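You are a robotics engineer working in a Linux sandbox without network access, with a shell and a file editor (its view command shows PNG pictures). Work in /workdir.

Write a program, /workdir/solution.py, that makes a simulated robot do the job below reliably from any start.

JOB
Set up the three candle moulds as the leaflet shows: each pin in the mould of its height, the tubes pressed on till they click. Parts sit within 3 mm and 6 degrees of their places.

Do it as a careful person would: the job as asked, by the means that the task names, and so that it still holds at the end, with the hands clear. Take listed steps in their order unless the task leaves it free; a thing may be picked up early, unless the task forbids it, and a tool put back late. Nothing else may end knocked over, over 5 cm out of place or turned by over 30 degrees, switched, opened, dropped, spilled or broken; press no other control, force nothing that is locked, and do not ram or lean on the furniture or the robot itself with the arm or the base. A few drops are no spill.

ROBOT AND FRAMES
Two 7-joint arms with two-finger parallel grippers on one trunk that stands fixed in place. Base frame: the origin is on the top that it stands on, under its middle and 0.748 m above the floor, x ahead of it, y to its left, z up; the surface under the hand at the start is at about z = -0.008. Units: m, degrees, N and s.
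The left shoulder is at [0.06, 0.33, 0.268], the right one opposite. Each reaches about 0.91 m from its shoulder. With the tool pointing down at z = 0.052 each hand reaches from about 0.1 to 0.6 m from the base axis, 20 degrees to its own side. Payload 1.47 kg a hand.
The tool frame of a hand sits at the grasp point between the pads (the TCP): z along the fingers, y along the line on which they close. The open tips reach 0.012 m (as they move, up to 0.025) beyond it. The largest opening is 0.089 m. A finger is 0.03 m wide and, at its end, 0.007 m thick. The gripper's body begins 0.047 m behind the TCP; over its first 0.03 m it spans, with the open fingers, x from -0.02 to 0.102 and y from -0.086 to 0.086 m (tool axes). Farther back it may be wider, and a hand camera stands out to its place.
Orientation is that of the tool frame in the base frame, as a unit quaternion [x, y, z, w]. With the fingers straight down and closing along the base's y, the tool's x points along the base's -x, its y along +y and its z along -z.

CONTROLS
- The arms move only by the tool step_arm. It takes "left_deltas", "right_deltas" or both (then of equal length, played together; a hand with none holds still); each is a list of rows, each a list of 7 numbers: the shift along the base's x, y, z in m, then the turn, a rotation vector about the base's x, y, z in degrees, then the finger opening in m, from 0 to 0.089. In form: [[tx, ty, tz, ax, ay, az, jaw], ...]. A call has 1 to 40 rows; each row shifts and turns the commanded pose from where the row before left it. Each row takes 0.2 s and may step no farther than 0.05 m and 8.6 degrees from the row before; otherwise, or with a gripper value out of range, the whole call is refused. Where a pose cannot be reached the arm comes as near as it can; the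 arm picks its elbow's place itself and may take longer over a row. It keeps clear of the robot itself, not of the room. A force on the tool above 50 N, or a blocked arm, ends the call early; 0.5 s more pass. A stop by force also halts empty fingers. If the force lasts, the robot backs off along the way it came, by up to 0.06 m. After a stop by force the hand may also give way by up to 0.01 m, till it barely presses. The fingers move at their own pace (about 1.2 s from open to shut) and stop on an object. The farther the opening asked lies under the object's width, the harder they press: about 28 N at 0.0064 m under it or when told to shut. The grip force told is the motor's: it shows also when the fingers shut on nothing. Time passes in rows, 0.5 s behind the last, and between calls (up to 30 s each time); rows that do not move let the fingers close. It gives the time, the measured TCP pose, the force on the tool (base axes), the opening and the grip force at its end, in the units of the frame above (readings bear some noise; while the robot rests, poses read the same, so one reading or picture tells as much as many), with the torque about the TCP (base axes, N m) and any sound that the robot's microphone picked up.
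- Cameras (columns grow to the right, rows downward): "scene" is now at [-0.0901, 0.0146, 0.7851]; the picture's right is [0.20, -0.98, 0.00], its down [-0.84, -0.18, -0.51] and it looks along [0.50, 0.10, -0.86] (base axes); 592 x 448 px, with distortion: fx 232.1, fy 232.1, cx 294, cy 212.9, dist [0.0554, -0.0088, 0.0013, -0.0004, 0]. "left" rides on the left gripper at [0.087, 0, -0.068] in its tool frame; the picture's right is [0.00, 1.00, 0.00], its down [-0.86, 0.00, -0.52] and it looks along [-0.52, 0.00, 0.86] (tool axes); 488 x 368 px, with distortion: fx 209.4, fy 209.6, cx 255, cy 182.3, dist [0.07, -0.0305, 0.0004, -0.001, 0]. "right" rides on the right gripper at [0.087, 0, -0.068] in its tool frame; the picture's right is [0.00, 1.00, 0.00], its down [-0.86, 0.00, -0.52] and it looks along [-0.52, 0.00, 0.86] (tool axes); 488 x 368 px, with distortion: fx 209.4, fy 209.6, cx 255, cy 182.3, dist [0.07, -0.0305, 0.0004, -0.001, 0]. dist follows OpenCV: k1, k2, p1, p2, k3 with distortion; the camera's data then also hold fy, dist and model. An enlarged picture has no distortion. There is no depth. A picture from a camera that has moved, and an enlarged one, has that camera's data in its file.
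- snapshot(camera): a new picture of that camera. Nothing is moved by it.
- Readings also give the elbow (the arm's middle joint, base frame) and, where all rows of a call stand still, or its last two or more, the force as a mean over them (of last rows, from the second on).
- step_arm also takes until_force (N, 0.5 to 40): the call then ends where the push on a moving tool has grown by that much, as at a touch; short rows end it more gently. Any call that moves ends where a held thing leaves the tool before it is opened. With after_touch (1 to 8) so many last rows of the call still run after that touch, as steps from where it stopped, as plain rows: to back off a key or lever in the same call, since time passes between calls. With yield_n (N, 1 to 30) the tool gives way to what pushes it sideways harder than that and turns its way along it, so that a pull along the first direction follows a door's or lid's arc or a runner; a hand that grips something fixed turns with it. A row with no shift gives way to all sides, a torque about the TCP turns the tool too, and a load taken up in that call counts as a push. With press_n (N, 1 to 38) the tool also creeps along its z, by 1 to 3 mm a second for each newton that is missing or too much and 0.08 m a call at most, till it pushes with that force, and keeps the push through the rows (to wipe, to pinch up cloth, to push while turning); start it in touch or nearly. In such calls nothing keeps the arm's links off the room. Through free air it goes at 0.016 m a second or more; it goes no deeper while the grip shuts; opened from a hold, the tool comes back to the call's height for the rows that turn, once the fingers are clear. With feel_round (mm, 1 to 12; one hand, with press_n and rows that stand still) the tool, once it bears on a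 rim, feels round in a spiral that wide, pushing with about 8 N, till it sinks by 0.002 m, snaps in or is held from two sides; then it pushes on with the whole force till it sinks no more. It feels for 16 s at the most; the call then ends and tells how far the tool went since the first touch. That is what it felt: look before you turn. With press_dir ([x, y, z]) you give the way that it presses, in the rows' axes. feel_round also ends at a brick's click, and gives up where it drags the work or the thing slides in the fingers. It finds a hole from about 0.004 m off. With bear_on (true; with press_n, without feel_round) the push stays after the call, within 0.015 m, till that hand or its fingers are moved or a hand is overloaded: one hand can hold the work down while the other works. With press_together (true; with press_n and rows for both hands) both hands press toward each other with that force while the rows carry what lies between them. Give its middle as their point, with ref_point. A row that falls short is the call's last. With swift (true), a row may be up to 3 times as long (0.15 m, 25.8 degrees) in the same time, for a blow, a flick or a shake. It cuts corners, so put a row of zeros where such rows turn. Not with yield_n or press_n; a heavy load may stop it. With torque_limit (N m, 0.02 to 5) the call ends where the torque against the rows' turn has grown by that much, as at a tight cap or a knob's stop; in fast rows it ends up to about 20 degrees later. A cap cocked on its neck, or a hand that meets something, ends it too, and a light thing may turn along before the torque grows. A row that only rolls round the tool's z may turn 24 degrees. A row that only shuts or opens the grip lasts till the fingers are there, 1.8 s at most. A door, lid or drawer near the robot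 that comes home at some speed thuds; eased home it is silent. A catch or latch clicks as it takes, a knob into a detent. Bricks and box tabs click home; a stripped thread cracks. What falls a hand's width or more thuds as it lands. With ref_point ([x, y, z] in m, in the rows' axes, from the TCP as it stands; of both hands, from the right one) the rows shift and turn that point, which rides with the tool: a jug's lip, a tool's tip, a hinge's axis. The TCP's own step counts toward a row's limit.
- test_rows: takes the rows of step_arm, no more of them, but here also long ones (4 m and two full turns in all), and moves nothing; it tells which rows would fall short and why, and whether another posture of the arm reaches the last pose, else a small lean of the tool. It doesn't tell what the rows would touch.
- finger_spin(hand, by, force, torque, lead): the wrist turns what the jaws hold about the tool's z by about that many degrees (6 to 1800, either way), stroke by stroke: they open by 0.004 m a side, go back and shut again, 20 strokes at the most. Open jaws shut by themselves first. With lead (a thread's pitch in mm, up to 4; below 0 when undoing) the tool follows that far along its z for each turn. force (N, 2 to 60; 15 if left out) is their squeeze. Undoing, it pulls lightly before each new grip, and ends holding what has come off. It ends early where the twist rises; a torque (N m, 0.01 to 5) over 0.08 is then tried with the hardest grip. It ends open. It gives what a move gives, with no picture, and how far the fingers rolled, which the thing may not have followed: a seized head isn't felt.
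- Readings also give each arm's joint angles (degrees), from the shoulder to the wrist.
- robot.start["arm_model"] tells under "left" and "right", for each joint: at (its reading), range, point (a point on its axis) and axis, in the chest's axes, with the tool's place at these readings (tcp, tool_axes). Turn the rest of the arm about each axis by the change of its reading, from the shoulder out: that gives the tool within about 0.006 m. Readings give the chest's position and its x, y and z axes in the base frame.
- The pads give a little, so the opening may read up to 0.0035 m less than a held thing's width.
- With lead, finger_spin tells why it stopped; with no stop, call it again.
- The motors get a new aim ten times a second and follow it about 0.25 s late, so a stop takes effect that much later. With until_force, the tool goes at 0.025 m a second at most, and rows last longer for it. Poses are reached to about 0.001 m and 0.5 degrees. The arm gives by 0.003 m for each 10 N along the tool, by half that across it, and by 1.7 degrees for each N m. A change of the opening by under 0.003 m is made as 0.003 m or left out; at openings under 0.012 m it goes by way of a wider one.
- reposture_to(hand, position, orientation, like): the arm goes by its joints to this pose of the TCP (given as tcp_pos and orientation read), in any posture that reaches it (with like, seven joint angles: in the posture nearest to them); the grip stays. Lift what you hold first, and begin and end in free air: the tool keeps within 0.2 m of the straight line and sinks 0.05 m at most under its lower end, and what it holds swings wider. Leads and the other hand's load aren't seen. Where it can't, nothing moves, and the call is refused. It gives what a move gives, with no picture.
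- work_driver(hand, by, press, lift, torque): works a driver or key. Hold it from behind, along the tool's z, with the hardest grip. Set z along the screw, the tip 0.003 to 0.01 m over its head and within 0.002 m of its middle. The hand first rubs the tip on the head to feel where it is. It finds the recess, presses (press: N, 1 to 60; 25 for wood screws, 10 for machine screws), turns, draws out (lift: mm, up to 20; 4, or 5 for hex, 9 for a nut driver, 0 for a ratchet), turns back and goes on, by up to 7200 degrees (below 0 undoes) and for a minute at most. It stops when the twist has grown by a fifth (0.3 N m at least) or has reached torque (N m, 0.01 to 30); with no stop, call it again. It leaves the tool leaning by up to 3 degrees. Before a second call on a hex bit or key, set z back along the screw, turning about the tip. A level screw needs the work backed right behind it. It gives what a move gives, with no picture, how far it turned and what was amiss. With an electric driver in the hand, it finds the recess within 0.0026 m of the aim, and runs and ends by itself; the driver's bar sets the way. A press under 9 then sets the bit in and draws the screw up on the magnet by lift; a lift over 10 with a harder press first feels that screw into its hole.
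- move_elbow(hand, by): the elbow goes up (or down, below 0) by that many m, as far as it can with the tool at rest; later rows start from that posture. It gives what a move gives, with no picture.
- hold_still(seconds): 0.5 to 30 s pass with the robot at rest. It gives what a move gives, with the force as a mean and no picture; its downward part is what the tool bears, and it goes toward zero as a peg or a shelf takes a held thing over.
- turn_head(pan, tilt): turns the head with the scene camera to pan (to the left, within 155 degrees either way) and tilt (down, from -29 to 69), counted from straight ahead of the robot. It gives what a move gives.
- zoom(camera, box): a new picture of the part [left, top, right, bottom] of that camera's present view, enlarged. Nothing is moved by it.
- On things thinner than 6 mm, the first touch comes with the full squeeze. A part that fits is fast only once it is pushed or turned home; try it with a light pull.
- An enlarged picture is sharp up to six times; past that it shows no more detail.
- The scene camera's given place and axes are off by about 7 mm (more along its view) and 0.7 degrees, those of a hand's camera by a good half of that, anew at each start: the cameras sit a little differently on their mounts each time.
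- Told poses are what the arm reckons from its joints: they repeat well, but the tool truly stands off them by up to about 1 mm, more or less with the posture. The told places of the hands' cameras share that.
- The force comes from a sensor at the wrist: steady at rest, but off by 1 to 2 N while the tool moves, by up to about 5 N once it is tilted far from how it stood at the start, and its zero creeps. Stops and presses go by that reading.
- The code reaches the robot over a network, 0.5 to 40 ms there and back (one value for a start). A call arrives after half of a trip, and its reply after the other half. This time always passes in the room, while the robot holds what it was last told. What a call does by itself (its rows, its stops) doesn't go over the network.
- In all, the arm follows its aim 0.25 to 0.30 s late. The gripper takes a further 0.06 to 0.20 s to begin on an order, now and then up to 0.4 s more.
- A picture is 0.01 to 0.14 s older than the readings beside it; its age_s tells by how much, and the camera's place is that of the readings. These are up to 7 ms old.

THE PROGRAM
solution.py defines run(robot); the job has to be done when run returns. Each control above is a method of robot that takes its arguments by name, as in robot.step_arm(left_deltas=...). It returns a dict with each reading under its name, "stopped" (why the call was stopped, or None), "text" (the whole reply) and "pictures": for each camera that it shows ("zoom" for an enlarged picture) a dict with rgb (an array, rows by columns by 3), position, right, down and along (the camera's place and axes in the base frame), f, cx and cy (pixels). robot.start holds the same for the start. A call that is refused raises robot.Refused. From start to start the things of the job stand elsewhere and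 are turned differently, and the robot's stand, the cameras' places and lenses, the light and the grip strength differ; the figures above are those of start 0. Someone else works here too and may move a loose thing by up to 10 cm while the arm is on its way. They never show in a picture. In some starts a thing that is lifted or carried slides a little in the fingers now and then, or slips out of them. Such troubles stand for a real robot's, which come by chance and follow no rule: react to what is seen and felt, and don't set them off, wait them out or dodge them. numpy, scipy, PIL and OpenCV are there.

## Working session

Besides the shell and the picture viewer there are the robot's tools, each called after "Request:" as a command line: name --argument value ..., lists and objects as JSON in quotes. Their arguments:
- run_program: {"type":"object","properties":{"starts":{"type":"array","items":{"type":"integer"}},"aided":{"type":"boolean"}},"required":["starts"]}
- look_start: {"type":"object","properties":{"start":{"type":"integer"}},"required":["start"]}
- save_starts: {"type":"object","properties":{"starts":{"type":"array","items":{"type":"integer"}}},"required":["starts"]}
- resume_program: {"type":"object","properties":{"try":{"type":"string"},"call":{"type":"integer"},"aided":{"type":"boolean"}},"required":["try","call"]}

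Start 0 reads:
time_s: 0.0
left_tcp_pos: [0.4463, 0.1219, 0.2537]
left_orientation: [0.0, 1.0, 0.0, 0.0]
left_wrist_force: [0.0, 0.0, 0.0]
left_moment: [0.0, 0.0, 0.0]
left_grip_width: 0.0888
left_gripper_force: 0.1
left_joint angles: [41.2, -6.9, -12.3, 120.1, -1.6, 66.6, -150.4]
left_elbow: [0.079, 0.3281, 0.565]
right_tcp_pos: [0.484, -0.3856, 0.2681]
right_orientation: [0.0, 1.0, -0.001, 0.0]
right_wrist_force: [0.0, 0.0, 0.0]
right_moment: [0.0, 0.0, 0.0]
right_grip_width: 0.0888
right_gripper_force: 0.0
right_joint angles: [82.6, -45.2, -68.3, 117.4, -41.5, 84.8, -153.3]
right_elbow: [0.0828, -0.5289, 0.4881]
chest position: [-0.0, 0.0, 0.2681]
chest axes: [[1.0, 0.0001, 0.0], [-0.0001, 1.0, 0.0], [0.0, 0.0, 1.0]]
head pan, tilt: [11.8, 59.5]
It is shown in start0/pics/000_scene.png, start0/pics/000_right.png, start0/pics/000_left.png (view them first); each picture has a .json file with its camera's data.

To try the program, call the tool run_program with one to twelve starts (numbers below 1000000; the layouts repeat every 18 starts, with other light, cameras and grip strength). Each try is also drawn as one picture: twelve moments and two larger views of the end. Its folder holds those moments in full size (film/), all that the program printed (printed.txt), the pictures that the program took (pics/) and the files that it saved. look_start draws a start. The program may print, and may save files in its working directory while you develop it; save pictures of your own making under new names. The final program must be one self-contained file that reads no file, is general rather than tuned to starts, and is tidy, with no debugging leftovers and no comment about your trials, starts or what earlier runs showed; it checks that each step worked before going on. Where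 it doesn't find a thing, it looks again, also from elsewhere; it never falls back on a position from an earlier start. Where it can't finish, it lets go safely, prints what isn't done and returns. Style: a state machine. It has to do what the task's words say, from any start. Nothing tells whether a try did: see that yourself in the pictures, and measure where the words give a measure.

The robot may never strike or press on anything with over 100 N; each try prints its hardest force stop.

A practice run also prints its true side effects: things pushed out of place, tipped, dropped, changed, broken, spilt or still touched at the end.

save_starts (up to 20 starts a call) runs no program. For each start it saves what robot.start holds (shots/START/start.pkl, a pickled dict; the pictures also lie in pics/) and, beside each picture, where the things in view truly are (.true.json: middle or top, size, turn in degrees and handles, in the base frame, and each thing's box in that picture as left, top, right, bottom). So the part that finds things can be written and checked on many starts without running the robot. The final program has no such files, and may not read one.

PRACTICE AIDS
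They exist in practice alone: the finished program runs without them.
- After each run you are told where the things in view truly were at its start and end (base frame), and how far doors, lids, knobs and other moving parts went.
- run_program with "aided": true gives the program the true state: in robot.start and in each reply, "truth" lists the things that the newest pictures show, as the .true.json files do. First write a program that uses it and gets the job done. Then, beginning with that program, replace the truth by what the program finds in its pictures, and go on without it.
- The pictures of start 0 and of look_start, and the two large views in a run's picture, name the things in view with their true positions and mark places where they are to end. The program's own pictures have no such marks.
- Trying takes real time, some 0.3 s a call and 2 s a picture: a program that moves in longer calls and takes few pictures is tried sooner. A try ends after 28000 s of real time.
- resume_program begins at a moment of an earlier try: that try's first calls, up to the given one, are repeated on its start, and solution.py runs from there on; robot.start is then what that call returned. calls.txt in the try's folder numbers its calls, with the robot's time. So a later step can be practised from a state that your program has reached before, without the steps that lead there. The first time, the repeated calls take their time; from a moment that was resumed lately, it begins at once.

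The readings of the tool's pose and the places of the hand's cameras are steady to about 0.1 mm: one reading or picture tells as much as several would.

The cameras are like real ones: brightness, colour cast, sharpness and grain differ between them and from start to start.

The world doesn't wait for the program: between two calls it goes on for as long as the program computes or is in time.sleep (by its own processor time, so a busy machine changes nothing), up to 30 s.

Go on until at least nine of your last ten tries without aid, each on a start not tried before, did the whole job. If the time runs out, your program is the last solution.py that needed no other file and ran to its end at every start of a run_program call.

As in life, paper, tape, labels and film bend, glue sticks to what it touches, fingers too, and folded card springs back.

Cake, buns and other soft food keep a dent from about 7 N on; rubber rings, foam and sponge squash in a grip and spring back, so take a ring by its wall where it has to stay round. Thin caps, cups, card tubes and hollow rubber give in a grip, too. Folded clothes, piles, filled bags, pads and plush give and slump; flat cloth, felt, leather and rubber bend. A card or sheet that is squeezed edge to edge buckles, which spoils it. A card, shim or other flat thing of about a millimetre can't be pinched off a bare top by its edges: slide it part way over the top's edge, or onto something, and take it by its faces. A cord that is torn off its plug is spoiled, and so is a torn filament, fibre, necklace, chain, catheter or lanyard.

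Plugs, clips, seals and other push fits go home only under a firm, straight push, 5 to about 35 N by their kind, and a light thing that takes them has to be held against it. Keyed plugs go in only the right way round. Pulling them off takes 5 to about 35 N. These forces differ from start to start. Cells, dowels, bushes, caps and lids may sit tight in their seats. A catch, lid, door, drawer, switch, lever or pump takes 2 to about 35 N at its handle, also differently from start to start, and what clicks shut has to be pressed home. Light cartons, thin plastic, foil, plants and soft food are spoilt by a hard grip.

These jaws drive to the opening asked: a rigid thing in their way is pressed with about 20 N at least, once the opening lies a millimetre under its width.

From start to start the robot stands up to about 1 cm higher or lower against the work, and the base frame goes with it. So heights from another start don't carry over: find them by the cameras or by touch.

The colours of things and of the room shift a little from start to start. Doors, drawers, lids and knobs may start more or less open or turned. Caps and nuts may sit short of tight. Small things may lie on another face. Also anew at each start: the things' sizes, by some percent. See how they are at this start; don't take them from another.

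```bash
cd /workdir; ls -laR . | head -50; cat start0/pics/*.json; nproc; python3 -c "import cv2, scipy, numpy; print(cv2.__version__, scipy.__version__, numpy.__version__)"; python3 --version
```

```text
.:
total 16
drwxr-xr-x  4 agent agent 4096 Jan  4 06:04 .
drwxr-xr-x 22 root  root  4096 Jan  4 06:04 ..
drwxr-xr-x  2 agent agent 4096 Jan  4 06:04 pics
drwxr-xr-x  3 agent agent 4096 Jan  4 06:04 start0

./pics:
total 8
drwxr-xr-x 2 agent agent 4096 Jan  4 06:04 .
drwxr-xr-x 4 agent agent 4096 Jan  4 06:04 ..

./start0:
total 12
drwxr-xr-x 3 agent agent 4096 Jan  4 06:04 .
drwxr-xr-x 4 agent agent 4096 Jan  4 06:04 ..
drwxr-xr-x 2 agent agent 4096 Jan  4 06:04 pics

./start0/pics:
total 948
drwxr-xr-x 2 agent agent   4096 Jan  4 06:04 .
drwxr-xr-x 3 agent agent   4096 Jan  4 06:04 ..
-rw-r--r-- 1 agent agent    272 Jan  1  1970 000_left.json
-rw-r--r-- 1 agent agent 253916 Jan  1  1970 000_left.png
-rw-r--r-- 1 agent agent    273 Jan  1  1970 000_right.json
-rw-r--r-- 1 agent agent 270966 Jan  1  1970 000_right.png
-rw-r--r-- 1 agent agent    277 Jan  1  1970 000_scene.json
-rw-r--r-- 1 agent agent 419987 Jan  1  1970 000_scene.png
{"position": [0.3593, 0.1206, 0.3222], "right": [0.0016, 1.0, 0.0007], "down": [0.8564, -0.0017, 0.5165], "along": [0.5165, -0.0002, -0.8564], "f": 209.4, "cx": 255.0, "cy": 182.3, "fy": 209.6, "dist": [0.07, -0.0305, 0.0004, -0.001, 0], "model": "radial", "age_s": 0.043}{"position": [0.3965, -0.3859, 0.3368], "right": [0.002, 1.0, -0.0007], "down": [0.8563, -0.0014, 0.5164], "along": [0.5164, -0.0016, -0.8563], "f": 209.4, "cx": 255.0, "cy": 182.3, "fy": 209.6, "dist": [0.07, -0.0305, 0.0004, -0.001, 0], "model": "radial", "age_s": 0.037}{"position": [-0.0901, 0.0146, 0.7851], "right": [0.2047, -0.9788, 0.0], "down": [-0.8432, -0.1764, -0.5079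], "along": [0.4972, 0.104, -0.8614], "f": 232.1, "cx": 294.0, "cy": 212.9, "fy": 232.1, "dist": [0.0554, -0.0088, 0.0013, -0.0004, 0], "model": "radial", "age_s": 0.036}2
4.12.0 1.16.1 2.3.5
Python 3.13.15
```

View /workdir/start0/pics/000_scene.png

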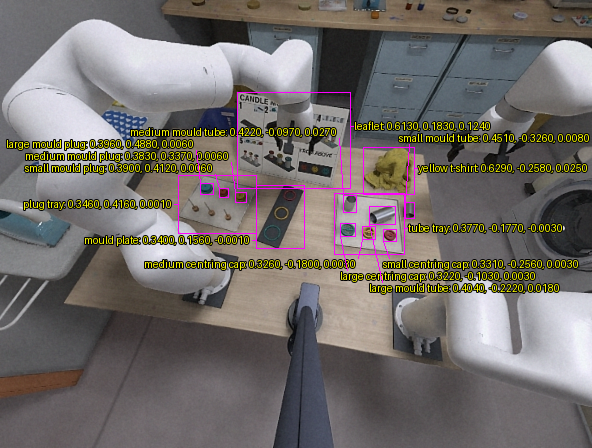

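View /workdir/start0/pics/000_right.png

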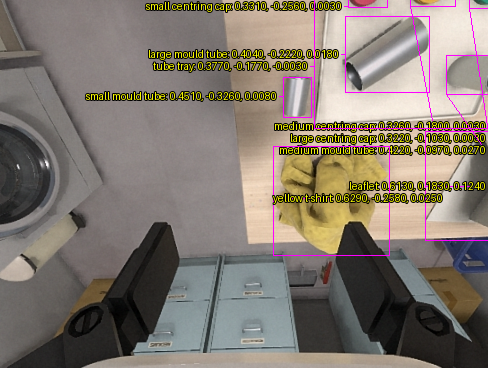

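View /workdir/start0/pics/000_left.png

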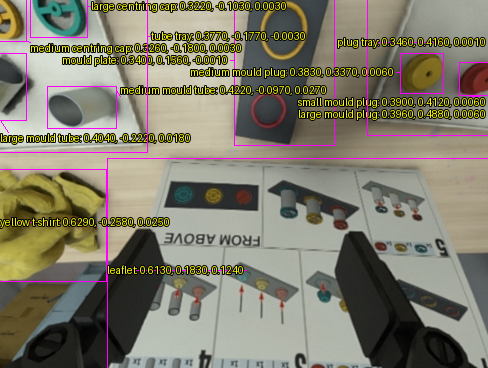

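Request:
save_starts --starts '[0,1,2,3,4,5,6,7,8,9,10,11,12,13,14,15,16,17]'

```text
shots/0: start.pkl, pics/000_scene.true.json, pics/000_right.true.json, pics/000_left.true.json
shots/1: start.pkl, pics/000_scene.true.json, pics/000_right.true.json, pics/000_left.true.json
shots/2: start.pkl, pics/000_scene.true.json, pics/000_right.true.json, pics/000_left.true.json
shots/3: start.pkl, pics/000_scene.true.json, pics/000_right.true.json, pics/000_left.true.json
shots/4: start.pkl, pics/000_scene.true.json, pics/000_right.true.json, pics/000_left.true.json
shots/5: start.pkl, pics/000_scene.true.json, pics/000_right.true.json, pics/000_left.true.json
shots/6: start.pkl, pics/000_scene.true.json, pics/000_right.true.json, pics/000_left.true.json
shots/7: start.pkl, pics/000_scene.true.json, pics/000_right.true.json, pics/000_left.true.json
shots/8: start.pkl, pics/000_scene.true.json, pics/000_right.true.json, pics/000_left.true.json
shots/9: start.pkl, pics/000_scene.true.json, pics/000_right.true.json, pics/000_left.true.json
shots/10: start.pkl, pics/000_scene.true.json, pics/000_right.true.json, pics/000_left.true.json
shots/11: start.pkl, pics/000_scene.true.json, pics/000_right.true.json, pics/000_left.true.json
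shots/12: start.pkl, pics/000_scene.true.json, pics/000_right.true.json, pics/000_left.true.json
shots/13: start.pkl, pics/000_scene.true.json, pics/000_right.true.json, pics/000_left.true.json
shots/14: start.pkl, pics/000_scene.true.json, pics/000_right.true.json, pics/000_left.true.json
shots/15: start.pkl, pics/000_scene.true.json, pics/000_right.true.json, pics/000_left.true.json
shots/16: start.pkl, pics/000_scene.true.json, pics/000_right.true.json, pics/000_left.true.json
shots/17: start.pkl, pics/000_scene.true.json, pics/000_right.true.json, pics/000_left.true.json
```

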